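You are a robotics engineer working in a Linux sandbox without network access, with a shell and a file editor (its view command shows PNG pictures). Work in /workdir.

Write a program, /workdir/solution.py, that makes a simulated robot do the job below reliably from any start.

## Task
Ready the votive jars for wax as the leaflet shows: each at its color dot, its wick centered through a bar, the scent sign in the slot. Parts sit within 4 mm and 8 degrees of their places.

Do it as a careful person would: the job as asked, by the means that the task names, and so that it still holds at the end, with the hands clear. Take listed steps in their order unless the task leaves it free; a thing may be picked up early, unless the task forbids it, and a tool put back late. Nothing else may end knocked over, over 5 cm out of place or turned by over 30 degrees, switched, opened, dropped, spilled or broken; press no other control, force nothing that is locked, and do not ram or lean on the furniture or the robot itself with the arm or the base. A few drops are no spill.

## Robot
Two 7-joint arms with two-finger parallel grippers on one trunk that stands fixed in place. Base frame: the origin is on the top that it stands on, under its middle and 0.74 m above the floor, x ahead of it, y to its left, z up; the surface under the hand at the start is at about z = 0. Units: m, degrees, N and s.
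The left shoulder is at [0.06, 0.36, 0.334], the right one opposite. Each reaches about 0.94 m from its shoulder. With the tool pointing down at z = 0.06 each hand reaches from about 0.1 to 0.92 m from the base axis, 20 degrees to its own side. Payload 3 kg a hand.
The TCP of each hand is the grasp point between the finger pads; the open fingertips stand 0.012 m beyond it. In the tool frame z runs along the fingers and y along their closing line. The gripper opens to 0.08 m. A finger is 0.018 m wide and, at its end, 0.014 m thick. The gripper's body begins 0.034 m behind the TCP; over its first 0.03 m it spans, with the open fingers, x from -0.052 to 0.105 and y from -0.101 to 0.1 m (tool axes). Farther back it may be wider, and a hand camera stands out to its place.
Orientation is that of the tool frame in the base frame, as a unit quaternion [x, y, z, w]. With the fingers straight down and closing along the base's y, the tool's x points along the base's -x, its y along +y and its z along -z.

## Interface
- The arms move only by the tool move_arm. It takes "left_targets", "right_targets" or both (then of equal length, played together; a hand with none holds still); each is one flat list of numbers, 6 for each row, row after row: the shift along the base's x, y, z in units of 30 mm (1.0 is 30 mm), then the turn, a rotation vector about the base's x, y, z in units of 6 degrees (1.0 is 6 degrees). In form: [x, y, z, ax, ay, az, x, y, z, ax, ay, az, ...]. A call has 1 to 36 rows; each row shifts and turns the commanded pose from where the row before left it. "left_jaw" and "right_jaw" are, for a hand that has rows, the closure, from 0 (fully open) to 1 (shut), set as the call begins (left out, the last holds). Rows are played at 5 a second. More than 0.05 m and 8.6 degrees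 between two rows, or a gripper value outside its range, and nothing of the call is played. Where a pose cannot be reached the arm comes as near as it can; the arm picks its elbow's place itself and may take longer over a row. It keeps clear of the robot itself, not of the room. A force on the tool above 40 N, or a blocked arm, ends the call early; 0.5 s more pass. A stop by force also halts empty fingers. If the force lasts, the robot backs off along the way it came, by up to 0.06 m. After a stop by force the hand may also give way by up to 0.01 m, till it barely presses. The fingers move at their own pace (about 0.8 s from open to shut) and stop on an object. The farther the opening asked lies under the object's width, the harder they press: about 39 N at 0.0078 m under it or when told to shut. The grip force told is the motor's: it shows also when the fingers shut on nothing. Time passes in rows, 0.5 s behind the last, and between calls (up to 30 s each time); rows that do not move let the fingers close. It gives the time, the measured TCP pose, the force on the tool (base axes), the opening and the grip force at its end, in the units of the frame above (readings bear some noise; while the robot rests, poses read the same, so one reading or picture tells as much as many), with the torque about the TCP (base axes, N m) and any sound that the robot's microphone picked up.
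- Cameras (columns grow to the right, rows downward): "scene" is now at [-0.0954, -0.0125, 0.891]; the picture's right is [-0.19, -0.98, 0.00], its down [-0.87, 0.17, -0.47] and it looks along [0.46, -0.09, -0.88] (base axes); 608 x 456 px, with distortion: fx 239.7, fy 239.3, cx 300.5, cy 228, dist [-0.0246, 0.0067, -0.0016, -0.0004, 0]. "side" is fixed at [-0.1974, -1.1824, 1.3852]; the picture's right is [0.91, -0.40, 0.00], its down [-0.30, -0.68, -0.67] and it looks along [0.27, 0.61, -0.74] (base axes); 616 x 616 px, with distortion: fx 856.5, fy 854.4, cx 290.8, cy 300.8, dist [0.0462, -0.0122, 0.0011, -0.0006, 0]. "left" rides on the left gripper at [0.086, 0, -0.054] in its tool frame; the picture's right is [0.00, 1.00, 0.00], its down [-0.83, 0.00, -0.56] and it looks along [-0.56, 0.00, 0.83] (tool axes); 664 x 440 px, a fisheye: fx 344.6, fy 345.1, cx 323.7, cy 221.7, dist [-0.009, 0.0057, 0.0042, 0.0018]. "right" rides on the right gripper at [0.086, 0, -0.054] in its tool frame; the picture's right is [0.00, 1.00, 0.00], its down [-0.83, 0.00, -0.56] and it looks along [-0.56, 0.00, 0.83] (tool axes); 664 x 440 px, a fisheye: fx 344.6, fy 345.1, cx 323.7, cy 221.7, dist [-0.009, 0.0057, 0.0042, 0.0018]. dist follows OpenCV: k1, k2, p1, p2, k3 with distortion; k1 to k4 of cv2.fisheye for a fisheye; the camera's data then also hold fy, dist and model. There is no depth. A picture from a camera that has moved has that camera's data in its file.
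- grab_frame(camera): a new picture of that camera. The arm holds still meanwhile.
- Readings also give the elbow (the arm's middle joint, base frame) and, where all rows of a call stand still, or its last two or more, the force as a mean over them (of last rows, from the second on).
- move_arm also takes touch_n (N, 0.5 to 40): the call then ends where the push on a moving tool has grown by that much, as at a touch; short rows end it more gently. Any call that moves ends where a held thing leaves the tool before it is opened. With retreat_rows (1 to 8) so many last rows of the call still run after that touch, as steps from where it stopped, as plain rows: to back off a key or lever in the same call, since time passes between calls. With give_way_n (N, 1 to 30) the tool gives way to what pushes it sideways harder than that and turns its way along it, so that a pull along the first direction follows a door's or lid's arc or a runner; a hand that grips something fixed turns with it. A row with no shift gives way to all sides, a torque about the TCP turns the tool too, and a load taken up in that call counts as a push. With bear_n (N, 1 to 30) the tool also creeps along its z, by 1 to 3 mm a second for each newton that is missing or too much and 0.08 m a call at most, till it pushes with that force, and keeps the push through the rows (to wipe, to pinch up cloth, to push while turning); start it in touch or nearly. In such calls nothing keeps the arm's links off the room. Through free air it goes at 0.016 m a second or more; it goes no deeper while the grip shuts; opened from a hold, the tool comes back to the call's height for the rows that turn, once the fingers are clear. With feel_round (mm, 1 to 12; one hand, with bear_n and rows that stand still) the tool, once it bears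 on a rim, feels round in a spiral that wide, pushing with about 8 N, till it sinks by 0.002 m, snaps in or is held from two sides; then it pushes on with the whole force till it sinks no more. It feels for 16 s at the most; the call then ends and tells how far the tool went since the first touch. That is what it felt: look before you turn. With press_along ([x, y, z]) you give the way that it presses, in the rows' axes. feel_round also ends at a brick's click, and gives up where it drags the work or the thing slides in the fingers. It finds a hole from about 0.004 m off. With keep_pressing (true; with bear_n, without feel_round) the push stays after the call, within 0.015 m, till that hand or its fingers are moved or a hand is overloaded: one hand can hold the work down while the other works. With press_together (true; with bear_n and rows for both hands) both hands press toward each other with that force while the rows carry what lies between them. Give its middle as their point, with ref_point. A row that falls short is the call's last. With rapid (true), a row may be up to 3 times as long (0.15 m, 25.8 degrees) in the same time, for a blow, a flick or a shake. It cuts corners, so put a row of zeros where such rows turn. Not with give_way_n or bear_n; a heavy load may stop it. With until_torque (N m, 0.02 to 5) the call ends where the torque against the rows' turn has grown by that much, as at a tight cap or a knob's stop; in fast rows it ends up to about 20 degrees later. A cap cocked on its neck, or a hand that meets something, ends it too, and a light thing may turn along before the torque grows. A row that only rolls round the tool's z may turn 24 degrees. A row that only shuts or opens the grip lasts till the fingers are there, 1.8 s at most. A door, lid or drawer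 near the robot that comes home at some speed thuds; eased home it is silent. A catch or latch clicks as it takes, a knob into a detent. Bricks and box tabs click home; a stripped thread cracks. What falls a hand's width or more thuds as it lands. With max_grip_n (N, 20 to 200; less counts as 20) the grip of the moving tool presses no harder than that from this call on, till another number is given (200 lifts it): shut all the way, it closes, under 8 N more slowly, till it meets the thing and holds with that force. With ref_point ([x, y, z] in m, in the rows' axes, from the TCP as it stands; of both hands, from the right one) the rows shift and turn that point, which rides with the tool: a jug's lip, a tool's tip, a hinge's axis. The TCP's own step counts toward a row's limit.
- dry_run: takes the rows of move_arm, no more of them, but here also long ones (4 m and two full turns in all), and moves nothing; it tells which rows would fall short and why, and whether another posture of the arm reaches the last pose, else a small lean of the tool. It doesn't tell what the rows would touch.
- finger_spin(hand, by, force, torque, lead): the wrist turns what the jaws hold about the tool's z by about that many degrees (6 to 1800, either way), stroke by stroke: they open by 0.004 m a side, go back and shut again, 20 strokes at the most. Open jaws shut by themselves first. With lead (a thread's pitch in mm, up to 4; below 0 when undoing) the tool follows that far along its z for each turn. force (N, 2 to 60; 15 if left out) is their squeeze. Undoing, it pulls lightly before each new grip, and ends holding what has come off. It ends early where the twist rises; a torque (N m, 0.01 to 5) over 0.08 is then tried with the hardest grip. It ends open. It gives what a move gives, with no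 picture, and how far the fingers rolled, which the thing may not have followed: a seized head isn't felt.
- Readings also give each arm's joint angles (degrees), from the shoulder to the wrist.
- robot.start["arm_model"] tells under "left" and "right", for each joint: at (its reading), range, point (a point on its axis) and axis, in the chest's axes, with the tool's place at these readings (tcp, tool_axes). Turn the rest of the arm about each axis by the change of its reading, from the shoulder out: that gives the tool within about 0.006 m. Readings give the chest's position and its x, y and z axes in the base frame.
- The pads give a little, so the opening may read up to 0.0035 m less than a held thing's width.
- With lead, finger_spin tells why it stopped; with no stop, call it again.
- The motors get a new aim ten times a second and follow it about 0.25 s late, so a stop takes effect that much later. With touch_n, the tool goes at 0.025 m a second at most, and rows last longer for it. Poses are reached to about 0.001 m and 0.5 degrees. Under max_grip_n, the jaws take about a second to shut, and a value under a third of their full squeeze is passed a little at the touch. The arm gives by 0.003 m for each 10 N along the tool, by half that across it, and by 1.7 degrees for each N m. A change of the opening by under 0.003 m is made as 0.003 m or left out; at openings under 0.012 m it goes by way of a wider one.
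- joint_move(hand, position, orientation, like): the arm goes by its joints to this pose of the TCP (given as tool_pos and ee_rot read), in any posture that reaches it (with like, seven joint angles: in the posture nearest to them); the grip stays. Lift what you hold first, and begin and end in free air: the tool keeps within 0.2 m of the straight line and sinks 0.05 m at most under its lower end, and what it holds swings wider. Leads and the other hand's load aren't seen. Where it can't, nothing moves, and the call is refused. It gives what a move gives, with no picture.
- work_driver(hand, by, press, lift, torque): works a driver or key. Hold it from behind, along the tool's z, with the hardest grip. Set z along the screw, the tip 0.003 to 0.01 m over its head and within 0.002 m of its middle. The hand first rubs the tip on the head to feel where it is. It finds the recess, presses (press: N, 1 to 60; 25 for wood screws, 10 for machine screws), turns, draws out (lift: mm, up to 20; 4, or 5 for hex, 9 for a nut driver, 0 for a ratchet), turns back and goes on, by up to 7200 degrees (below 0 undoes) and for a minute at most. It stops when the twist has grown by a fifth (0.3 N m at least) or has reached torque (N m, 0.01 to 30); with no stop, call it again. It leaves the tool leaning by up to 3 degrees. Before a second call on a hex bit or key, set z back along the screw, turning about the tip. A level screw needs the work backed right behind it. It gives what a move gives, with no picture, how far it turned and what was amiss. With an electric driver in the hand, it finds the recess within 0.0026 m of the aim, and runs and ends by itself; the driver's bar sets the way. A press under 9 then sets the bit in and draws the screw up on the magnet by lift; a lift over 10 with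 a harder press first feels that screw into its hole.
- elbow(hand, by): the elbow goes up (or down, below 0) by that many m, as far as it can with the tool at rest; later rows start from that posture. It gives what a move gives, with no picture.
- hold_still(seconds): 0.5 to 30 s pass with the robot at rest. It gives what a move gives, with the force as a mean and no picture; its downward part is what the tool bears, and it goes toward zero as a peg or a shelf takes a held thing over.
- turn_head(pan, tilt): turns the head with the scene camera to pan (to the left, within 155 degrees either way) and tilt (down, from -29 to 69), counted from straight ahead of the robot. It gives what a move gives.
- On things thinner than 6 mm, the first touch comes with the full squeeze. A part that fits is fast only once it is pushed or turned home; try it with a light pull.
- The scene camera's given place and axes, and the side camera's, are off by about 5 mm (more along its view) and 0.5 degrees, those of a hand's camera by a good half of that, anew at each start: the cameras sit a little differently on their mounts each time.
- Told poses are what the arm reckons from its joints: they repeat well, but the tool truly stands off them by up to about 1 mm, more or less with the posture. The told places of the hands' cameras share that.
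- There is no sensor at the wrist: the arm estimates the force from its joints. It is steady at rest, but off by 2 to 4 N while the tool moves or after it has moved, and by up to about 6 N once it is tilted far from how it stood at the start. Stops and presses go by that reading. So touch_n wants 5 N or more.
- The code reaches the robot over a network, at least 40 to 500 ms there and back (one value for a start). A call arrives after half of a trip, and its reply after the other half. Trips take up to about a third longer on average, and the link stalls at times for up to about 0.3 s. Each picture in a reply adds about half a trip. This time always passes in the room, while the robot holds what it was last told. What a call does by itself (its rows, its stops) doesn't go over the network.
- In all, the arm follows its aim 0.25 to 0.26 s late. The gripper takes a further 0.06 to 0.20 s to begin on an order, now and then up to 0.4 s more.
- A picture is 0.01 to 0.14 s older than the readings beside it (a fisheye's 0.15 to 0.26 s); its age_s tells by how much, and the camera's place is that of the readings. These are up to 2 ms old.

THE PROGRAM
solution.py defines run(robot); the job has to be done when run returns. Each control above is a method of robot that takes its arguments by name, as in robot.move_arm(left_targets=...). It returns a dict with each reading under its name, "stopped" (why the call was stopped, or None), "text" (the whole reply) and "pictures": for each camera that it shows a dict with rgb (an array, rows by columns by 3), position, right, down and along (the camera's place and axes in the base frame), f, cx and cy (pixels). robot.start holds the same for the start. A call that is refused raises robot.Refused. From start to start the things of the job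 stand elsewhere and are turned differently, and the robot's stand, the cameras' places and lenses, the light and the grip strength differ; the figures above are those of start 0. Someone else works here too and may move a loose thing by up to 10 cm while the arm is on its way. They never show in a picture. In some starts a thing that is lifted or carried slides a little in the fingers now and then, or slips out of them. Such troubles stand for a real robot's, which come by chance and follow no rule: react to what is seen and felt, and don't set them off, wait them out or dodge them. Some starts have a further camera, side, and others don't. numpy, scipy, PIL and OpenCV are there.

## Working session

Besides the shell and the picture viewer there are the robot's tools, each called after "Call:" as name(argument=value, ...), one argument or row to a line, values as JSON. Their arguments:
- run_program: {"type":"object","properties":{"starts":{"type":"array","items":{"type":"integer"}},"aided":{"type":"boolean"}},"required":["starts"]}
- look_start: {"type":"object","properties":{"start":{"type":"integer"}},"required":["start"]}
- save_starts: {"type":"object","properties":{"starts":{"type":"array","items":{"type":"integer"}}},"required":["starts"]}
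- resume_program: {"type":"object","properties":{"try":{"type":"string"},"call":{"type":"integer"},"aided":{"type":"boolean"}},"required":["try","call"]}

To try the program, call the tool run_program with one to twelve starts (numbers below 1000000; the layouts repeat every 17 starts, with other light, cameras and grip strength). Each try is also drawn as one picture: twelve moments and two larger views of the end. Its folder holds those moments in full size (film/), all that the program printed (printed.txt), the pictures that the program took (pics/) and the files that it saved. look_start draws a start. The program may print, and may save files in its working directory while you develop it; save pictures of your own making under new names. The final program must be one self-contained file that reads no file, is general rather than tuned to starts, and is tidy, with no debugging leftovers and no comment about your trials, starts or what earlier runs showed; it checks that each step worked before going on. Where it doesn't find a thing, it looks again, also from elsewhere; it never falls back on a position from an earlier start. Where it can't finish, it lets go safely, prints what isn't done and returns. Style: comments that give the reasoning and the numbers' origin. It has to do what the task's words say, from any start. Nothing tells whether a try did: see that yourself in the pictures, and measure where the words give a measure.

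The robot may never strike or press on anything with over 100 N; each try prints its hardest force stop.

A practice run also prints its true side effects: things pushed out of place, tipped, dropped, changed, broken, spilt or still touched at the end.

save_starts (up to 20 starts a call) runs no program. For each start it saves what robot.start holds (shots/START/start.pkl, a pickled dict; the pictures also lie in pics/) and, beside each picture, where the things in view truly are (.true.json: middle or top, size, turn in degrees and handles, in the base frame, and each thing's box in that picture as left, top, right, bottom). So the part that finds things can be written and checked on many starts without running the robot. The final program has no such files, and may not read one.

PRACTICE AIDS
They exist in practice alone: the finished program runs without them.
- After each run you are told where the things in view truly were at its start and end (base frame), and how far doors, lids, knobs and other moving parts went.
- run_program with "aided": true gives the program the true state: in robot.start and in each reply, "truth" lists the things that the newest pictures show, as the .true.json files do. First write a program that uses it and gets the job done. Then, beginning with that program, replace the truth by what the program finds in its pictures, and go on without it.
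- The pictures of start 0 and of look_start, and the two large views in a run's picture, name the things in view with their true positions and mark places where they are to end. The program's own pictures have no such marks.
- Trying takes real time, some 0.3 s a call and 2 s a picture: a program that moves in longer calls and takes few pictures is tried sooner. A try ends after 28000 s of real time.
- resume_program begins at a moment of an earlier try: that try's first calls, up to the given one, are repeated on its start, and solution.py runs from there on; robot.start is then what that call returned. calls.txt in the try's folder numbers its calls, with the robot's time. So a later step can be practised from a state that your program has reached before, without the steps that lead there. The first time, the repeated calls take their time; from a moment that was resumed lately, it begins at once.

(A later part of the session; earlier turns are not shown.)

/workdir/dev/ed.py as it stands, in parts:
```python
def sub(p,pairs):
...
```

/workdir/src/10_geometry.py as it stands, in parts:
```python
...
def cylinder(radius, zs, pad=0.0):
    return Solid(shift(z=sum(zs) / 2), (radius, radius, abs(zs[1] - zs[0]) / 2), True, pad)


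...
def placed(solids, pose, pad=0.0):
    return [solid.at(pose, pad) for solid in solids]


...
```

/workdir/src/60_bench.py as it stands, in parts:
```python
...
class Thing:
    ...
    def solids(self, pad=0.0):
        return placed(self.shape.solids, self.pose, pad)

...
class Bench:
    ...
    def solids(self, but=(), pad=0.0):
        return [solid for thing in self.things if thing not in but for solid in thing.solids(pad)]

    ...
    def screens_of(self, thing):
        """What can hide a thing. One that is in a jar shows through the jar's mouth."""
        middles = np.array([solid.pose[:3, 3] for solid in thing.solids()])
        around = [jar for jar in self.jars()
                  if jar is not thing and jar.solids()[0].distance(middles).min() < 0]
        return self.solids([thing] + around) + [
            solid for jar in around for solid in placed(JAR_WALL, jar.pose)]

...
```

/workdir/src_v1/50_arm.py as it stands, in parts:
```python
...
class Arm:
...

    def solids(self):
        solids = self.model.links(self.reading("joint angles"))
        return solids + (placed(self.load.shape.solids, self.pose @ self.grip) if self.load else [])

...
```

```bash
cd /workdir; cat src/50_arm.py; cat dev/ed.py; grep -n "twist\"\]\|\[\"twist\"\]\|solids(.*pad\|pad=" src/*.py
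```

```text
# ----------------------------------------------------------------------------
# Moving an arm
# ----------------------------------------------------------------------------

class Trouble(Exception):
    """A step did not work; the message tells what was seen or felt."""


class NoWay(Trouble):
    """No free way was found, and nothing has moved."""


TRAVEL_GAP = 0.016      # kept from everything in free air: pose errors and cut corners
ROW_LENGTH, ROW_TURN = 0.04, 8.0        # a row may have 0.05 m and 8.6 degrees
HOVER = 0.05            # this far back from a grip, the fingertips are clear of the thing
PARTS_HEIGHT = 0.12     # no part reaches higher, even a wick that stands on the tray
TOUCH = 9               # N: well over the 2 to 4 N by which the force of a moving arm is off
SHIFT_UNIT, TURN_UNIT, MOST_ROWS = 0.03, 6.0, 36


def rows_between(poses):
    shifts = np.diff(poses[:, :3, 3], axis=0) / SHIFT_UNIT
    turns = Rotation.from_matrix(poses[1:, :3, :3] @ poses[:-1, :3, :3].transpose(0, 2, 1))
    return np.hstack([shifts, turns.as_rotvec(degrees=True) / TURN_UNIT])


def straight(start, goal, step):
    """Poses on the straight line, both ends included."""
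    distance, angle = apart(start, goal)
    shares = np.linspace(0, 1, 1 + max(1, math.ceil(max(distance / step, angle / ROW_TURN))))
    spin = Rotation.from_matrix(goal[:3, :3] @ start[:3, :3].T).as_rotvec()
    poses = np.tile(start, (len(shares), 1, 1))
    poses[:, :3, :3] = Rotation.from_rotvec(np.outer(shares, spin)).as_matrix() @ start[:3, :3]
    poses[:, :3, 3] += np.outer(shares, goal[:3, 3] - start[:3, 3])
    return poses


class Arm:
    def __init__(self, bench, hand):
        self.bench, self.hand = bench, hand
        start = bench.robot.start
        told = start["arm_model"][hand]
        self.model = ArmModel(told, start["chest position"])
        self.pose = pose_of(self.model.chest + told["tcp"],
                            Rotation.from_matrix(np.array(told["tool_axes"]).T).as_matrix())
        self.mount = inverse(self.pose) @ camera_pose(start["pictures"][hand])
        self.camera = Camera()
        self.load, self.grip = None, None   # what is held, and its pose in the tool frame
        self.width, self.source = 0.0, None     # the width held, and where the load stood
        self.way_out = None                 # from among things, the pose in free air
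        self.at_rest = True
        self.parked_solids = []

    def reading(self, name):
        return self.bench.readings[f"{self.hand}_{name}"]

    @property
    def opening(self):
        return self.reading("opening")

    def holds(self):
        """The pads give a little, and empty fingers read about 0."""
        return max(self.width - 0.0035, 0.001) < self.opening < self.width + 0.002

    def own_solids(self):
        links = self.model.links(self.reading("joint angles"))
        return links + placed(HAND_BODY + fingers(self.opening), self.pose)

    def carried(self):
        load = placed(self.load.shape.solids, self.grip) if self.load else []
        return HAND_BODY + fingers(self.opening) + load

    def judge(self, poses, carried, obstacles, enough=0.03):
        """Ease and least gap of arm, hand and load at each pose."""
        ease, gaps = self.model.room(poses, obstacles, enough)
        hand = clearance(poses, carried, obstacles + self.model.pedestal, enough)
        return ease, np.minimum(gaps, hand)

    def grade(self, poses, opening, obstacles, rise, planning=True):
        """What it costs to work at each pose: infinite where it can't be done.

        An empty hand comes and goes along its fingers; a load goes straight up or down by rise.
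        A plan keeps some room in reserve, since a thing is never held just as planned.
        """
        # Fingers at most 80 degrees from straight down, closing within 28 degrees of level.
        down, least_ease, least_gap = (0.17, 0.05, 0.003) if planning else (0.07, -0.1, 0.0005)
        costs = np.where((-poses[:, 2, 2] > down) & (np.abs(poses[:, 2, 1]) < 0.47), 0, np.inf)
        for up, back in ((0, 0), (0, HOVER), (rise, 0), (0, HOVER / 2), (rise / 2, 0)):
            index = np.flatnonzero(np.isfinite(costs))
            if not len(index):
                break
            trial = shift(z=up) @ poses[index] @ shift(z=-back)
            ease, gaps = self.judge(trial, HAND_BODY, obstacles, 0.02)
            tips = clearance(trial, fingers(opening), obstacles, 0.005)
            cost = (1.5 * (1 - ease) ** 2 + 2.5 * (1 - gaps / 0.02) ** 2
                    + 0.5 * (1 - tips / 0.005) ** 2)
            cost[(ease < least_ease) | (gaps < least_gap) | (tips < least_gap - 0.0023)] = np.inf
            costs[index] = np.maximum(costs[index], cost)
        return costs

    # Ways are planned in (radius, azimuth, height, yaw against the azimuth, pitch, roll)
    # about the shoulder. A line in these goes round the pedestal and winds no joint up.

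    def _polar(self, pose):
        x, y, z, yaw, pitch, roll = states_of(pose)[0]
        offset = (x, y) - self.model.shoulder[:2]
        azimuth = heading(offset)
        return np.array([norm(offset), azimuth, z, wrap(yaw - azimuth), pitch, roll])

    def _poses(self, polar):
        radius, azimuth, z, yaw, pitch, roll = np.atleast_2d(polar).T
        x = self.model.shoulder[0] + radius * np.cos(np.radians(azimuth))
        y = self.model.shoulder[1] + radius * np.sin(np.radians(azimuth))
        return tool_poses(np.stack([x, y, z, yaw + azimuth, pitch, roll], 1))

    @staticmethod
    def _extent(a, b):
        """Upper bounds of the tool's travel and turn between polar states."""
        step = b - a
        arc = np.maximum(a[..., 0], b[..., 0]) * np.radians(step[..., 1])
        return (np.sqrt(step[..., 0] ** 2 + arc ** 2 + step[..., 2] ** 2),
                np.hypot(step[..., 1] + step[..., 3], step[..., 4]) + np.abs(step[..., 5]))

    def _leg(self, a, b, step, angle):
        travel, turning = self._extent(a, b)
        return self._poses(np.linspace(a, b, 1 + max(1, math.ceil(max(travel / step,
                                                                      turning / angle)))))

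    def route(self, start, goal, carried, obstacles):
        """The shortest free chain of polar states over a few likely ones, or None."""
        ends = np.array([self._polar(start), self._polar(goal)])
        nodes = list(ends)
        for height in (0.07, 0.11, 0.15, 0.2, 0.27, 0.36, 0.46):
            for radius, azimuth, z, yaw, pitch, roll in ends:
                if height > z - 0.02:
                    nodes += [(radius, azimuth, height, yaw, pitch, roll),
                              (np.clip(radius, 0.36, 0.5), azimuth, height, yaw, pitch / 2, 0)]
            middle = ends.mean(0)
            nodes += [(radius, middle[1], height, middle[3], middle[4], 0)
                      for radius in (0.28, 0.38, 0.5)]
        nodes = np.array(nodes, float)
        end_poses = self._poses(ends)
        end_ease, end_gaps = self.judge(end_poses, carried, obstacles)
        if end_ease[1] < -0.1 or end_gaps[1] < 0:
            return None

        def is_free(poses):
            # Either end may be tighter than free air; the demand grows away from it.
            away = norm(poses[:, None, :3, 3] - end_poses[:, :3, 3])
            ease, gaps = self.judge(poses, carried, obstacles, TRAVEL_GAP)
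            return ((gaps >= np.minimum(TRAVEL_GAP, (end_gaps - 0.002 + away / 8).min(1)))
                    & (ease >= np.minimum(0.1, (end_ease - 0.1 + away).min(1))))

        nodes = np.vstack([ends, nodes[2:][is_free(self._poses(nodes[2:]))]])
        travel, turning = self._extent(nodes[:, None], nodes[None])
        costs = np.hypot(travel, turning * ROW_LENGTH / ROW_TURN / 2) + 0.02
        proven = set()
        for _ in range(120):
            totals, before = dijkstra(costs, indices=0, return_predecessors=True)
            if np.isinf(totals[1]):
                break
            chain = [1]
            while chain[0]:
                chain.insert(0, before[chain[0]])
            for leg in zip(chain, chain[1:]):
                if leg not in proven and not is_free(self._leg(*nodes[list(leg)], 0.015, 6)).all():
                    costs[leg] = costs[leg[::-1]] = np.inf
                    break
                proven.add(leg)
            else:
                return nodes[chain]
        return None

    def reaches(self, poses):
        """Asks the robot whether it could follow these poses from where it stands."""
        keep = np.unique(np.linspace(0, len(poses) - 1, MOST_ROWS).round().astype(int))
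        rows = rows_between(np.concatenate([[self.pose], poses[keep]]))
        reply = self.bench.robot.dry_run(**{f"{self.hand}_targets": rows.ravel().tolist()})
        return not any("fall short" in key for key in reply)

    def play(self, rows, **options):
        """Plays rows; returns why the robot stopped early, if it did."""
        stopped = None
        for first in range(0, len(rows), MOST_ROWS):
            part = np.ravel(rows[first:first + MOST_ROWS]).tolist()
            self.at_rest = False
            self.bench.readings = self.bench.robot.move_arm(**{f"{self.hand}_targets": part},
                                                            **options)
            self.pose = pose_of(self.reading("tool_pos"),
                                Rotation.from_quat(self.reading("ee_rot")).as_matrix())
            stopped = self.bench.readings["stopped"]
            if stopped:
                break
        return stopped

    def slide(self, goal, step=0.02, **options):
        """Goes straight to a pose; returns why it stopped early, if it did."""
        return self.play(rows_between(straight(self.pose, goal, step)), **options)

    def feel_down(self, poses):
        """Goes gently through poses till something stops it; tells whether nothing did."""
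        for pose in poses:
            stopped = self.slide(pose, 0.002, touch_n=TOUCH)
            note('down', np.round((self.pose - poses[-1])[:3, 3] * 1000, 1), stopped and stopped[:20], self.reading('wrist_force'))
            # A call that ends just short of the touch force leaves the arm bent by 2 to 3 mm.
            if stopped or (self.pose - pose)[2, 3] > 0.002:
                return False
        return True

    def come_out(self):
        if self.way_out is not None:
            self.slide(self.way_out, 0.012)
            self.way_out = None

    def rise_clear(self):
        """Goes straight up till the hand is above anything that may stand on the table."""
        self.come_out()
        lowest = min(apply(self.pose @ solid.pose, solid.samples)[:, 2].min() - solid.pad
                     for solid in self.carried())
        if lowest < PARTS_HEIGHT + TRAVEL_GAP:
            self.slide(shift(z=PARTS_HEIGHT + TRAVEL_GAP - lowest) @ self.pose)

    def travel(self, goal, opening=None):
        """Goes to a pose through free air, with the empty fingers going to an opening."""
        self.come_out()
        carried = self.carried() + (fingers(opening) if opening is not None else [])
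        chain = self.route(self.pose, goal, carried, self.bench.obstacles(self))
        if chain is None:
            raise NoWay(f"the {self.hand} hand has no free way")
        # Each leg repeats the pose before it: that row of rest keeps the corner sharp.
        step = ROW_LENGTH * (0.7 if self.load else 1)
        poses = np.concatenate([self._leg(a, b, step, ROW_TURN) for a, b in zip(chain, chain[1:])])
        if not self.reaches(poses[1:]):
            raise NoWay(f"the {self.hand} arm would fall short")
        stopped = self.play(rows_between(poses), **({} if opening is None else self.jaw(opening)))
        distance, angle = apart(self.pose, goal)
        if stopped or distance > 0.008 or angle > 3:
            raise Trouble(f"the {self.hand} hand ended {1000 * distance:.0f} mm and "
                          f"{angle:.0f} degrees off its goal ({stopped or 'no stop'})")

    def jaw(self, opening):
        return {f"{self.hand}_jaw": float(np.clip(1 - opening / FULL_OPENING, 0, 1))}

    def set_fingers(self, opening, **options):
        """The rows of rest cover the gripper's delay and its slow, force-limited closing."""
        self.play(np.zeros((7 if opening == 0 else 3, 6)), **self.jaw(opening), **options)

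    def look(self):
        """A picture at rest. It is up to 0.26 s old, and the arm as much behind its aim."""
        if not self.at_rest:
            self.bench.readings = self.bench.robot.hold_still(seconds=0.5)
            self.at_rest = True
        picture = self.bench.robot.grab_frame(camera=self.hand)["pictures"][self.hand]
        # The camera's place is told more finely than the tool's.
        self.pose = camera_pose(picture) @ inverse(self.mount)
        other = self.bench.other(self)
        screens = placed(HAND_BODY[:3] + fingers(self.opening), self.pose, 0.001)
        screens += self.model.links(self.reading("joint angles"))
        screens += placed(other.own_solids(), np.eye(4), 0.002)
        screens += placed(self.model.pedestal + other.model.pedestal + HEAD_POST, np.eye(4), 0.006)
        return View(picture, self.camera, screens)

    def pose_to_see(self, point, distance, yaw, pitch):
        """The tool's pose that shows a point in the open upper part of the picture."""
        pose = tool_poses((0, 0, 0, yaw, pitch, 0))[0]
        seen = apply(pose @ self.mount, distance * unit(np.array([0, -0.1, 1])))
        return shift(*point - seen) @ pose

    @property
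    def parking_pose(self):
        """High in front of the shoulder, so that the other arm passes below."""
        return tool_poses((*self.model.shoulder[:2] + (0.30, 0), 0.52, 0, 30, 0))[0]

    @property
    def is_parked(self):
        return apart(self.pose, self.parking_pose)[0] < 0.02

    def park(self):
        if not self.is_parked:
            self.travel(self.parking_pose)
        self.parked_solids = self.own_solids()
def sub(p,pairs):
    p='/workdir/src/'+p; s=open(p).read()
    for a,b in pairs:
        if isinstance(a,tuple):
            i=s.index(a[0]); j=s.index(a[1],i) if a[1] else len(s); s=s[:i]+b+s[j:]
        else:
            assert s.count(a)==1,(p,a,s.count(a)); s=s.replace(a,b)
    open(p,'w').write(s)
src/10_geometry.py:92:    def __init__(self, pose, half, is_round=False, pad=0.0, samples=None):
src/10_geometry.py:111:    def at(self, pose, pad=0.0):
src/10_geometry.py:143:def box(xs, ys, zs, pad=0.0):
src/10_geometry.py:145:    return Solid(shift(*(low + high) / 2), (high - low) / 2, pad=pad)
src/10_geometry.py:148:def cylinder(radius, zs, pad=0.0):
src/10_geometry.py:160:def placed(solids, pose, pad=0.0):
src/60_bench.py:13:    def solids(self, pad=0.0):
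src/60_bench.py:64:    def solids(self, but=(), pad=0.0):
src/60_bench.py:65:        return [solid for thing in self.things if thing not in but for solid in thing.solids(pad)]
```

```bash
cd /workdir; grep -n "box(\|cylinder(" src/30_shapes.py src/40_vision.py; grep -n "\.solids([^)]" src/*.py | grep -v "solids(\[" ; grep -n "twist" src/*.py
```

```text
src/30_shapes.py:137:    jar = Shape(f"{colour} jar", colour, [cylinder(JAR_RADIUS, (0, JAR_HEIGHT))], outline,
src/30_shapes.py:152:    solids = [cylinder(WICK_RADIUS, (0, WICK_HEIGHT)), cylinder(TAB_RADIUS, (0, 0.001))]
src/30_shapes.py:173:    solids = [box((-half, half), ys, (BAR_NOTCH, BAR_HEIGHT))]
src/30_shapes.py:174:    solids += [box((side * foot, side * half), ys, (0, BAR_NOTCH)) for side in (-1, 1)]
src/30_shapes.py:185:def plain_box(name, colour, size, spacing, inset, spot_size, other_rests=()):
src/30_shapes.py:187:    return Shape(name, colour, [box(xs, ys, zs)], [prism(rectangle(xs, ys), zs, spacing, inset)],
src/30_shapes.py:195:    sign = plain_box("sign", "dark", (SIGN_LENGTH, SIGN_THICKNESS, SIGN_HEIGHT), 0.004, 0.002, 0.08,
src/30_shapes.py:227:    lugs = box((-0.011, 0.011), (-0.169, 0.169), (0, 0.005))
src/30_shapes.py:228:    return Shape("tray", "cream", [box(xs, ys, (0, TRAY_TOP)), lugs], outline,
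src/30_shapes.py:236:    solids = [box(xs, ys, (-0.05, 0)).at(lean), box((0.002, 0.195), ys, (0, 0.006)),
src/30_shapes.py:237:              box((0.1, 0.195), ys, (0, 0.17))]
src/30_shapes.py:242:JAR_WALL = [box((0.024, JAR_RADIUS), (-0.008, 0.008), (0, JAR_HEIGHT)).at(turn("z", angle))
src/30_shapes.py:246:BLOCK = plain_box("sign block", "tan", (0.094, 0.032, 0.026), 0.005, 0.004, 0.06)
src/30_shapes.py:247:WAX_BOX = plain_box("wax box", "tan", (0.16, 0.10, 0.14), 0.012, 0.006, 0.2)
src/30_shapes.py:248:TIN = Shape("oil tin", "olive", [cylinder(0.035, (0, 0.11))],
src/60_bench.py:65:        return [solid for thing in self.things if thing not in but for solid in thing.solids(pad)]
src/60_bench.py:74:                + placed(HEAD_POST, np.eye(4), 0.008) + self.solids(but))
src/20_robot_shape.py:81:        self.twist_range = max(low + 12, -170), min(high - 12, 170)
src/20_robot_shape.py:126:        twist = np.degrees(np.arctan2((beside * poses[:, :3, 1]).sum(1) * -1,
src/20_robot_shape.py:132:            (twist - self.twist_range[0]) / 25, (self.twist_range[1] - twist) / 25])
src/20_robot_shape.py:136:        return dict(ease=np.minimum(ease, 1), twist=twist, outward=outward, sideways=sideways,
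```

```bash
cd /workdir; cat src/30_shapes.py
```

```text
# ----------------------------------------------------------------------------
# The things' shapes, measured from close pictures. Each has its origin under its middle.
# ----------------------------------------------------------------------------

COLOURS = ("amber", "green", "blue")
TRAY_TOP, RECESS_FLOOR, RECESS_SPACING = 0.022, 0.010, 0.100
DOT_X, SLOT_X, SLOT_FLOOR = -0.0413, 0.0583, 0.010     # from the recesses, away from the robot
JAR_RADIUS, JAR_HEIGHT, JAR_FLOOR = 0.027, 0.062, 0.008
WICK_HEIGHT, WICK_RADIUS, TAB_RADIUS = 0.090, 0.0016, 0.010
BAR_LENGTH, BAR_WIDTH, BAR_HEIGHT, BAR_NOTCH = 0.084, 0.018, 0.014, 0.004
SIGN_LENGTH, SIGN_THICKNESS, SIGN_HEIGHT, SIGN_IN_BLOCK = 0.080, 0.005, 0.060, 0.008
SIGN_FACING = turn("z", -90)                            # as it stands in the slot
UP = np.array([0.0, 0.0, 1.0])

# An outline is a stack of edge points, each with these six rows. An edge shows where just
# one of its two faces looks at the camera. The thing's colour is expected at INSET inside it.
POINT, TANGENT, FACE, OTHER_FACE, OUTWARD, INSET = range(6)


def rectangle(xs, ys):
    return np.array([(xs[i], ys[j], 0) for i, j in ((0, 0), (1, 0), (1, 1), (0, 1))], float)


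def border(corners, spacing):
    """Points along a counterclockwise polygon, with its direction and outward normal."""
    for start, end in zip(corners, np.roll(corners, -1, 0)):
        count, along = math.ceil(norm(end - start) / spacing), unit(end - start)
        for share in (np.arange(count) + 0.5) / count:
            yield start + share * (end - start), along, np.cross(along, UP)


def prism(corners, zs, spacing, inset):
    edges = [(point + z * UP, along, side, cap, side + cap, inset * UP)
             for point, along, side in border(corners, spacing)
             for z, cap in zip(zs, (-UP, UP))]
    sides = np.cross(unit(np.roll(corners, -1, 0) - corners), UP)
    count = int((zs[1] - zs[0]) / spacing)
    edges += [(corner + (zs[0] + (zs[1] - zs[0]) * (i + 0.5) / count) * UP, UP, before, after,
               before + after, inset * UP)
              for corner, before, after in zip(corners, np.roll(sides, 1, 0), sides)
              for i in range(count)]
    return np.array(edges)


def mark(corners, z, spacing, inset):
    """The border of a hole or a print in a face that looks up."""
    return np.array([(point + z * UP, along, UP, 0 * UP, -side, inset * UP)
                     for point, along, side in border(corners, spacing)])


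def moved(outline, pose):
    result = outline.copy()
    result[:, :INSET] = outline[:, :INSET] @ pose[:3, :3].T
    result[:, POINT] += pose[:3, 3]
    return result


# A way of lying on the table: the pose, the turn after which it looks the same (0: any),
# how many regrips it is from the usual way, and a point that then shows the thing's colour.
Rest = collections.namedtuple("Rest", "pose period steps spot", defaults=[0, None])
# A way of holding: the tool's pose in the thing's frame, the width held, and a cost.
Grip = collections.namedtuple("Grip", "pose width cost")
PAD = np.array([(x, 0, z) for x in np.linspace(-0.008, 0.008, 17)
                for z in np.linspace(-0.005, 0.011, 17)])


class Shape:
    """What room a kind of thing takes, what it looks like, and how it lies and is held.

    It is sought at patches of spot_colour that are at most spot_size across. Turned about
    its z by any multiple of symmetry (degrees), it is the same thing.
    """

    def __init__(self, name, colour, solids, outline, rests=(), spot_size=0.0, symmetry=360,
                 spot_colour=None):
        self.name, self.colour, self.solids = name, colour, solids
        self.outline = np.concatenate(outline)
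        self.middle = solids[0].pose[:3, 3]
        self.rests = [rest._replace(spot=apply(rest.pose, rest.spot or self.middle))
                      for rest in rests]
        self.spot_size, self.spot_colour = spot_size, spot_colour or colour
        self.is_round = symmetry < 90
        self.spins = np.array([turn("z", angle) for angle in range(0, 360, symmetry)])
        self.spin_costs = np.zeros(len(self.spins))
        self.grips = []

    def add_grips(self, frame, width, cost, backs, step=15):
        """Grips that close along the frame's y, coming from all round it.

        The TCP stays back from the frame's origin by one of backs. A grip costs the more, the
        less the pads cover, the more it leans from the upright, and the less the camera sees.
        """
        grips = []
        for angle, back in itertools.product(range(step - 180, 181, step), backs):
            pose = frame @ turn("y", angle) @ pose_of(axes=TOOL_DOWN) @ shift(z=-back)
            pad = apply(pose, PAD)
            cover = np.mean(np.min([solid.distance(pad) for solid in self.solids], 0) < 0)
            if cover and clearance(pose[None], HAND_BODY, self.solids, 0.01)[0] > 0.004:
                shown = share_in_view(apply(inverse(pose), self.outline[::4, POINT]), width)
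                grips.append((pose, cover, cost + (min(abs(angle), 90) / 60) ** 2
                              + 3 * max(0, 0.5 - shown)))
        most = max(cover for _, cover, _ in grips)
        self.grips += [Grip(pose, width, price + 0.6 * (1 - cover / most))
                       for pose, cover, price in grips if cover > 0.22 * most]

    def nearest(self, pose, reference):
        """Of the poses that are the same thing, the one turned least from the reference."""
        relative = pose[:3, :3].T @ reference[:3, :3]
        angle = heading((relative[0, 0] + relative[1, 1], relative[1, 0] - relative[0, 1]))
        step = 360 / len(self.spins)
        return pose @ turn("z", angle if self.is_round else step * round(angle / step))

    def error(self, pose, goal):
        """Distance of the middle and angle between two poses of it."""
        return (norm(apply(pose, self.middle) - apply(goal, self.middle)),
                apart(pose, self.nearest(goal, pose))[1])

    def rest_of(self, pose):
        """The way of lying that is nearest to a pose, told by how its axes stand to the upright."""
        def unlikeness(rest):
            sides = 0 if self.is_round else norm(np.abs(pose[2, :2]) - np.abs(rest.pose[2, :2]))
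            return sides + abs(pose[2, 2] - rest.pose[2, 2]) + rest.steps * 1e-3

        return min(self.rests, key=unlikeness)


def jar_shape(colour):
    # The glass looks grey toward its outline, so its colour is sought well inside.
    # Its rim is a lighter ring, whose two borders are edges without a change of colour.
    outline = [prism(ring(36) * JAR_RADIUS, (0, JAR_HEIGHT), 0.008, 0.008),
               mark(ring(36) * JAR_RADIUS, JAR_HEIGHT, 1, 0),
               mark(ring(36) * 0.024, JAR_HEIGHT, 1, 0)]
    rests = [Rest(np.eye(4), 0), Rest(shift(z=JAR_RADIUS) @ turn("y", 90), 360, 1),
             Rest(shift(z=JAR_HEIGHT) @ turn("y", 180), 0, 2)]
    jar = Shape(f"{colour} jar", colour, [cylinder(JAR_RADIUS, (0, JAR_HEIGHT))], outline,
                rests, 0.075, 15)
    jar.add_grips(shift(z=JAR_HEIGHT - 0.012), 2 * JAR_RADIUS, 0, [0])
    jar.add_grips(shift(z=0.012), 2 * JAR_RADIUS, 0.5, [0])
    return jar


def wick_shape():
    # The stem's foot is hidden in a collar on the tab.
    stem = prism(ring(10) * WICK_RADIUS, (0.008, WICK_HEIGHT), 0.005, WICK_RADIUS)
    outline = [stem[stem[:, POINT, 2] > 0.009], prism(ring(20) * TAB_RADIUS, (0, 0.001), 1, 0.003)]
    # Lying, it rests on its tab's rim and its tip.
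    lean = math.degrees(math.asin((TAB_RADIUS - WICK_RADIUS) / WICK_HEIGHT))
    rests = [Rest(np.eye(4), 0, 0, (0, 0, 0)),
             Rest(shift(z=TAB_RADIUS) @ turn("y", 90 + lean), 360, 1)]
    solids = [cylinder(WICK_RADIUS, (0, WICK_HEIGHT)), cylinder(TAB_RADIUS, (0, 0.001))]
    wick = Shape("wick", "pale", solids, outline, rests, 0.03, 15)
    wick.add_grips(shift(z=WICK_HEIGHT - 0.009), 2 * WICK_RADIUS, 0, [0])
    # A lying wick is 3 to 8 mm off the table, so only the fingers' very ends get round it.
    for z, cost in ((0.048, 1), (0.024, 1.5), (0.068, 1.5)):
        wick.add_grips(shift(z=z), 2 * WICK_RADIUS, cost, np.arange(0.009, 0.016, 0.0015), step=10)
    return wick


def bar_shape():
    half, foot, notch = BAR_LENGTH / 2, 0.030, 0.0275
    profile = np.array([(-half, 0), (-foot, 0), (-notch, BAR_NOTCH), (notch, BAR_NOTCH),
                        (foot, 0), (half, 0), (half, BAR_HEIGHT), (-half, BAR_HEIGHT)])
    body = prism(np.pad(profile, ((0, 0), (0, 1))), (-BAR_WIDTH / 2, BAR_WIDTH / 2), 0.0045, 0.004)
    # The hole is 5 mm wide on top, and sunk to 12 mm underneath.
    outline = [moved(body, turn("x", 90)), mark(ring(12) * 0.0025, BAR_HEIGHT, 1, 0.002),
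               moved(mark(ring(16) * 0.006, -BAR_NOTCH, 1, 0.002), turn("x", 180))]
    rests = [Rest(np.eye(4), 180), Rest(shift(z=half) @ turn("y", 90), 360, 1),
             Rest(shift(z=BAR_WIDTH / 2) @ turn("x", 90), 360, 2),
             Rest(shift(z=BAR_HEIGHT) @ turn("x", 180), 180, 2)]
    ys = (-BAR_WIDTH / 2, BAR_WIDTH / 2)
    solids = [box((-half, half), ys, (BAR_NOTCH, BAR_HEIGHT))]
    solids += [box((side * foot, side * half), ys, (0, BAR_NOTCH)) for side in (-1, 1)]
    bar = Shape("bar", "tan", solids, outline, rests, 0.045, 180)
    for x in (0, -0.014, 0.014, -0.026, 0.026, -0.036, 0.036):
        # Held by its top 4 mm only, it has little to spare if it slides.
        for cost, backs in ((0, [0.004, 0.0095]), (0.9, [0.0125])):
            bar.add_grips(shift(x, 0, 0.009), BAR_WIDTH, cost + 15 * abs(x), backs)
    for x, side in itertools.product((-0.034, 0.034), (-90, 90)):
        bar.add_grips(shift(x, 0, BAR_HEIGHT / 2) @ turn("x", side), BAR_HEIGHT, 1, [0.003, 0.008])
    return bar


def plain_box(name, colour, size, spacing, inset, spot_size, other_rests=()):
    xs, ys, zs = (-size[0] / 2, size[0] / 2), (-size[1] / 2, size[1] / 2), (0, size[2])
    return Shape(name, colour, [box(xs, ys, zs)], [prism(rectangle(xs, ys), zs, spacing, inset)],
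                 [Rest(np.eye(4), 180), *other_rests], spot_size, 180)


def sign_shape():
    fallen = [Rest(shift(z=SIGN_LENGTH / 2) @ turn("y", 90), 360, 1),
              Rest(shift(z=SIGN_THICKNESS / 2) @ turn("x", -90), 180, 2),
              Rest(shift(z=SIGN_HEIGHT) @ turn("y", 180), 180, 2)]
    sign = plain_box("sign", "dark", (SIGN_LENGTH, SIGN_THICKNESS, SIGN_HEIGHT), 0.004, 0.002, 0.08,
                     fallen)
    # Both faces bear the print. Still, the one that was in front stays there if that is easy.
    sign.spin_costs[1] = 1.2
    # The hand's camera has it edge-on. Only its short edges then tell where it is, so these
    # get more points, and a grip costs more if it doesn't show one of the lower two.
    short = sign.outline[np.abs(sign.outline[:, TANGENT, 1]) > 0.9]
    sign.outline = np.vstack([sign.outline] + [moved(short, shift(y=y)) for y in (-4e-4, 4e-4)])
    for x in (0, -0.022, 0.022, -0.031, 0.031):
        sign.add_grips(shift(x, 0, SIGN_HEIGHT), SIGN_THICKNESS, 10 * abs(x),
                       [-0.003, 0.001, 0.004])
    for index, grip in enumerate(sign.grips):
        foot = (math.copysign(SIGN_LENGTH / 2, grip.pose[0, 0]), 0, 0)
        beyond = (grip.pose @ CAMERA_MOUNT)[0, 3] / foot[0] > 1.4
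        if not (beyond and share_in_view(apply(inverse(grip.pose), [foot]), grip.width)):
            sign.grips[index] = grip._replace(cost=grip.cost + 1.2)
    # Lying flat, it is taken across its long edges with the fingers' very ends.
    for x, side in itertools.product((0.018, 0.03), (-90, 90)):
        sign.add_grips(shift(x, 0, SIGN_HEIGHT / 2) @ turn("x", side), SIGN_HEIGHT, 1.5,
                       np.arange(0.0105, 0.015, 0.001), step=10)
    return sign


def tray_shape():
    xs, ys = (-0.0522, 0.0747), (-0.150, 0.150)
    body = prism(rectangle(xs, ys), (0, TRAY_TOP), 0.008, 0.004)
    # The foot's edge lies in the tray's own shadow; only the top's edges are sharp.
    outline = [body[body[:, OTHER_FACE, 2] > 0.5],
               mark(rectangle((SLOT_X - 0.00315, SLOT_X + 0.00315), (-0.041, 0.041)),
                    TRAY_TOP, 0.005, 0.003)]
    outline += [mark(ring(16) * 0.007 + (DOT_X, i * RECESS_SPACING, 0), TRAY_TOP, 1, 0.002)
                for i in (-1, 0, 1)]
    lugs = box((-0.011, 0.011), (-0.169, 0.169), (0, 0.005))
    return Shape("tray", "cream", [box(xs, ys, (0, TRAY_TOP)), lugs], outline,
                 [Rest(np.eye(4), 360, 0, (DOT_X, 0, TRAY_TOP))], 0.02, spot_colour="dot")


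def leaflet_shape():
    """A board that leans back at 60 degrees from its origin, on a foot and a prop."""
    lean, xs, ys = turn("y", -60.2), (0, 0.305), (-0.21, 0.21)
    board = prism(rectangle(xs, ys), (-0.004, 0), 0.015, 0.004)
    solids = [box(xs, ys, (-0.05, 0)).at(lean), box((0.002, 0.195), ys, (0, 0.006)),
              box((0.1, 0.195), ys, (0, 0.17))]
    return Shape("leaflet", "cream", solids, [moved(board[board[:, OTHER_FACE, 2] > 0.5], lean)])


JARS = {colour: jar_shape(colour) for colour in COLOURS}
JAR_WALL = [box((0.024, JAR_RADIUS), (-0.008, 0.008), (0, JAR_HEIGHT)).at(turn("z", angle))
            for angle in range(0, 360, 30)]
WICK, BAR, SIGN = wick_shape(), bar_shape(), sign_shape()
TRAY, LEAFLET = tray_shape(), leaflet_shape()
BLOCK = plain_box("sign block", "tan", (0.094, 0.032, 0.026), 0.005, 0.004, 0.06)
WAX_BOX = plain_box("wax box", "tan", (0.16, 0.10, 0.14), 0.012, 0.006, 0.2)
TIN = Shape("oil tin", "olive", [cylinder(0.035, (0, 0.11))],
            [prism(ring(24) * 0.035, (0, 0.11), 0.01, 0.016)], [Rest(np.eye(4), 0)], 0.1)
```

```bash
cd /workdir; cp -r src src_v6; cd dev; python3 - <<'E'
from ed import sub
sub('10_geometry.py',[
("def box(xs, ys, zs, pad=0.0):","def box(xs, ys, zs):"),
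("(high - low) / 2, pad=pad)","(high - low) / 2)"),
("def cylinder(radius, zs, pad=0.0):","def cylinder(radius, zs):"),
("abs(zs[1] - zs[0]) / 2), True, pad)","abs(zs[1] - zs[0]) / 2), True)")])
sub('60_bench.py',[
("    def solids(self, pad=0.0):\n        return placed(self.shape.solids, self.pose, pad)","    def solids(self):\n        return placed(self.shape.solids, self.pose)"),
("    def solids(self, but=(), pad=0.0):","    def solids(self, but=()):"),
("for solid in thing.solids(pad)]","for solid in thing.solids()]")])
sub('20_robot_shape.py',[("ease=np.minimum(ease, 1), twist=twist, outward","ease=np.minimum(ease, 1), outward")])
E
grep -n "solids(\[.*\], " ../src/*.py; ./build.sh
```

```text
(no output)
```

Call:
run_program(
  starts=[48,50,52,55,56,57],
  aided=true,
)

```text
start 48: the program ran to its end; ended at 581 s after 367 calls; force stops 0; side effects: none; picture: runs/028_start48/film.png
truly, at the start (base frame, m): amber votive jar middle [0.251, 0.194, 0.031], turned -24.0 degrees; tabbed wick middle [0.126, -0.136, 0.045], turned -101.0 degrees; wick bar middle [0.304, -0.198, 0.007], turned -14.0 degrees; green votive jar middle [0.45, 0.095, 0.031], turned 0.0 degrees; tabbed wick middle [0.322, -0.354, 0.045], turned -91.0 degrees; wick bar middle [0.275, -0.291, 0.007], turned 94.0 degrees; blue votive jar middle [0.091, 0.203, 0.031], turned 16.0 degrees; tabbed wick middle [0.217, -0.365, 0.045], turned -109.0 degrees; wick bar middle [0.4, -0.336, 0.007], turned -127.0 degrees; scent sign middle [0.513, -0.248, 0.038], turned -79.0 degrees; leaflet middle [0.611, 0.064, 0.133], turned -89.0 degrees; scent oil tin middle [0.649, -0.52, 0.055], turned 0.0 degrees; sign block middle [0.513, -0.248, 0.013], turned -79.0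 degrees; soy wax box middle [0.639, 0.48, 0.07], turned -84.0 degrees
truly, at the end (base frame, m): amber votive jar middle [0.299, 0.08, 0.041], turned 36.0 degrees; tabbed wick middle [0.299, -0.02, 0.063], turned -98.0 degrees; wick bar middle [0.3, 0.079, 0.075], turned 0.0 degrees; green votive jar middle [0.299, -0.02, 0.041], turned 0.0 degrees; tabbed wick middle [0.299, -0.121, 0.063], turned 163.0 degrees; wick bar middle [0.3, -0.121, 0.075], turned 180.0 degrees; blue votive jar middle [0.298, -0.12, 0.041], turned 15.0 degrees; tabbed wick middle [0.299, 0.08, 0.063], turned -111.0 degrees; wick bar middle [0.299, -0.02, 0.075], turned -180.0 degrees; scent sign middle [0.357, -0.019, 0.04], turned -90.0 degrees
Trying again, since the sign slipped out of the fingers.

start 50: the program ran to its end; ended at 643 s after 361 calls; force stops 0; side effects: none; picture: runs/028_start50/film.png
truly, at the start (base frame, m): amber votive jar middle [0.231, 0.1, 0.031], turned 168.0 degrees; tabbed wick middle [0.142, -0.209, 0.045], turned -113.0 degrees; wick bar middle [0.457, -0.302, 0.007], turned 37.0 degrees; green votive jar middle [0.324, 0.308, 0.031], turned 121.0 degrees; tabbed wick middle [0.372, -0.321, 0.045], turned -79.0 degrees; wick bar middle [0.396, -0.401, 0.007], turned 24.0 degrees; blue votive jar middle [0.134, 0.193, 0.031], turned -36.0 degrees; tabbed wick middle [0.168, -0.283, 0.045], turned -109.0 degrees; wick bar middle [0.342, -0.494, 0.007], turned 54.0 degrees; scent sign middle [0.554, -0.206, 0.038], turned -107.0 degrees; leaflet middle [0.59, 0.084, 0.133], turned -84.0 degrees; sign block middle [0.554, -0.206, 0.013], turned -107.0 degrees; scent oil tin middle [0.699, -0.57, 0.055], turned 0.0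 degrees
truly, at the end (base frame, m): amber votive jar middle [0.349, 0.03, 0.041], turned 167.0 degrees; tabbed wick middle [0.349, -0.17, 0.063], turned -108.0 degrees; wick bar middle [0.35, -0.07, 0.075], turned 0.0 degrees; green votive jar middle [0.349, -0.07, 0.041], turned 120.0 degrees; tabbed wick middle [0.349, -0.07, 0.063], turned -67.0 degrees; wick bar middle [0.349, -0.17, 0.075], turned 0.0 degrees; blue votive jar middle [0.348, -0.17, 0.041], turned -51.0 degrees; tabbed wick middle [0.349, 0.031, 0.063], turned -112.0 degrees; wick bar middle [0.349, 0.03, 0.075], turned 0.0 degrees; scent sign middle [0.407, -0.071, 0.04], turned -90.0 degrees

start 52: the program ran to its end; ended at 588 s after 408 calls; force stops 0; side effects: none; picture: runs/028_start52/film.png
truly, at the start (base frame, m): amber votive jar middle [0.169, -0.034, 0.031], turned 176.0 degrees; tabbed wick middle [0.183, -0.389, 0.045], turned -88.0 degrees; wick bar middle [0.484, -0.375, 0.007], turned 22.0 degrees; green votive jar middle [0.515, 0.101, 0.031], turned 23.0 degrees; tabbed wick middle [0.381, -0.517, 0.045], turned -88.0 degrees; wick bar middle [0.324, -0.464, 0.007], turned 14.0 degrees; blue votive jar middle [0.106, 0.154, 0.031], turned 42.0 degrees; tabbed wick middle [0.221, -0.458, 0.045], turned -86.0 degrees; wick bar middle [0.565, -0.509, 0.007], turned -80.0 degrees; scent sign middle [0.462, -0.492, 0.038], turned -82.0 degrees; sign block middle [0.462, -0.492, 0.013], turned -82.0 degrees; leaflet middle [0.645, -0.22, 0.133], turned -91.0 degrees; soy wax box middle [0.689, 0.28, 0.07], turned -84.0 degrees
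truly, at the end (base frame, m): amber votive jar middle [0.348, -0.12, 0.041], turned 176.0 degrees; tabbed wick middle [0.349, -0.32, 0.063], turned -87.0 degrees; wick bar middle [0.35, -0.221, 0.075], turned 0.0 degrees; green votive jar middle [0.349, -0.221, 0.041], turned 22.0 degrees; tabbed wick middle [0.35, -0.22, 0.063], turned -75.0 degrees; wick bar middle [0.349, -0.12, 0.075], turned 0.0 degrees; blue votive jar middle [0.349, -0.32, 0.041], turned 28.0 degrees; tabbed wick middle [0.349, -0.121, 0.063], turned -113.0 degrees; wick bar middle [0.349, -0.321, 0.075], turned 0.0 degrees; scent sign middle [0.407, -0.221, 0.04], turned -90.0 degrees

start 55: the program ran to its end; ended at 523 s after 367 calls; force stops 0; side effects: none; picture: runs/028_start55/film.png
truly, at the start (base frame, m): amber votive jar middle [0.233, 0.163, 0.031], turned -153.0 degrees; tabbed wick middle [0.229, -0.251, 0.045], turned -54.0 degrees; wick bar middle [0.354, -0.253, 0.007], turned -5.0 degrees; green votive jar middle [0.441, 0.281, 0.031], turned -145.0 degrees; tabbed wick middle [0.171, -0.226, 0.045], turned -71.0 degrees; wick bar middle [0.332, -0.348, 0.007], turned 12.0 degrees; blue votive jar middle [0.257, 0.293, 0.031], turned -28.0 degrees; tabbed wick middle [0.331, -0.397, 0.045], turned -124.0 degrees; wick bar middle [0.547, -0.39, 0.007], turned 177.0 degrees; scent sign middle [0.463, -0.292, 0.038], turned -88.0 degrees; leaflet middle [0.595, 0.003, 0.133], turned -98.0 degrees; scent oil tin middle [0.699, -0.52, 0.055], turned 0.0 degrees; sign block middle [0.463, -0.292, 0.013], turned -88.0 degrees; soy wax box middle [0.689, 0.48, 0.07], turned -84.0 degrees
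truly, at the end (base frame, m): amber votive jar middle [0.349, 0.08, 0.041], turned -93.0 degrees; tabbed wick middle [0.349, 0.08, 0.063], turned -61.0 degrees; wick bar middle [0.35, 0.08, 0.075], turned 0.0 degrees; green votive jar middle [0.35, -0.021, 0.041], turned -146.0 degrees; tabbed wick middle [0.348, -0.121, 0.063], turned -77.0 degrees; wick bar middle [0.349, -0.02, 0.075], turned 0.0 degrees; blue votive jar middle [0.348, -0.12, 0.041], turned -13.0 degrees; tabbed wick middle [0.349, -0.02, 0.063], turned -143.0 degrees; wick bar middle [0.349, -0.119, 0.075], turned 180.0 degrees; scent sign middle [0.407, -0.021, 0.04], turned -90.0 degrees

start 56: the program ran to its end; ended at 930 s after 568 calls; force stops 0; side effects: none; picture: runs/028_start56/film.png
truly, at the start (base frame, m): amber votive jar middle [0.295, 0.233, 0.031], turned 83.0 degrees; tabbed wick middle [0.186, -0.185, 0.045], turned -123.0 degrees; wick bar middle [0.373, -0.229, 0.007], turned -19.0 degrees; green votive jar middle [0.428, 0.224, 0.031], turned 39.0 degrees; tabbed wick middle [0.248, -0.253, 0.045], turned -62.0 degrees; wick bar middle [0.336, -0.282, 0.007], turned -1.0 degrees; blue votive jar middle [0.105, 0.237, 0.031], turned -134.0 degrees; tabbed wick middle [0.123, -0.241, 0.045], turned -63.0 degrees; wick bar middle [0.345, -0.382, 0.007], turned -170.0 degrees; scent sign middle [0.45, -0.324, 0.038], turned -81.0 degrees; scent oil tin middle [0.699, -0.52, 0.055], turned 0.0 degrees; leaflet middle [0.591, -0.086, 0.133], turned -91.0 degrees; sign block middle [0.45, -0.324, 0.013], turned -81.0 degrees
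truly, at the end (base frame, m): amber votive jar middle [0.35, 0.081, 0.041], turned 83.0 degrees; tabbed wick middle [0.35, 0.08, 0.063], turned -158.0 degrees; wick bar middle [0.349, -0.02, 0.075], turned 0.0 degrees; green votive jar middle [0.35, -0.02, 0.041], turned 1.0 degrees; tabbed wick middle [0.35, -0.119, 0.063], turned -64.0 degrees; wick bar middle [0.35, -0.12, 0.075], turned 0.0 degrees; blue votive jar middle [0.35, -0.12, 0.041], turned -14.0 degrees; tabbed wick middle [0.351, -0.02, 0.063], turned -93.0 degrees; wick bar middle [0.349, 0.08, 0.075], turned -180.0 degrees; scent sign middle [0.407, -0.02, 0.04], turned 90.0 degrees

start 57: the program ran to its end; ended at 905 s after 560 calls; force stops 0; side effects: none; picture: runs/028_start57/film.png
truly, at the start (base frame, m): amber votive jar middle [0.363, 0.299, 0.031], turned 146.0 degrees; tabbed wick middle [0.256, -0.092, 0.045], turned -107.0 degrees; wick bar middle [0.335, -0.117, 0.007], turned -1.0 degrees; green votive jar middle [0.533, 0.392, 0.031], turned 81.0 degrees; tabbed wick middle [0.179, -0.175, 0.045], turned -54.0 degrees; wick bar middle [0.356, -0.174, 0.007], turned 146.0 degrees; blue votive jar middle [0.363, 0.402, 0.031], turned 100.0 degrees; tabbed wick middle [0.311, -0.278, 0.045], turned -62.0 degrees; wick bar middle [0.419, -0.268, 0.007], turned 79.0 degrees; scent sign middle [0.462, -0.134, 0.038], turned -83.0 degrees; sign block middle [0.462, -0.134, 0.013], turned -83.0 degrees; leaflet middle [0.612, 0.113, 0.133], turned -87.0 degrees; scent oil tin middle [0.699, -0.42, 0.055], turned 0.0 degrees; soy wax box middle [0.689, 0.58, 0.07], turned -84.0 degrees
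truly, at the end (base frame, m): amber votive jar middle [0.349, 0.18, 0.041], turned 176.0 degrees; tabbed wick middle [0.348, 0.08, 0.063], turned -113.0 degrees; wick bar middle [0.35, 0.18, 0.075], turned 180.0 degrees; green votive jar middle [0.349, 0.079, 0.041], turned 6.0 degrees; tabbed wick middle [0.35, 0.18, 0.063], turned -53.0 degrees; wick bar middle [0.35, -0.02, 0.075], turned -180.0 degrees; blue votive jar middle [0.35, -0.02, 0.041], turned 70.0 degrees; tabbed wick middle [0.35, -0.02, 0.063], turned -63.0 degrees; wick bar middle [0.349, 0.08, 0.075], turned -180.0 degrees; scent sign middle [0.407, 0.081, 0.04], turned -90.0 degrees
```

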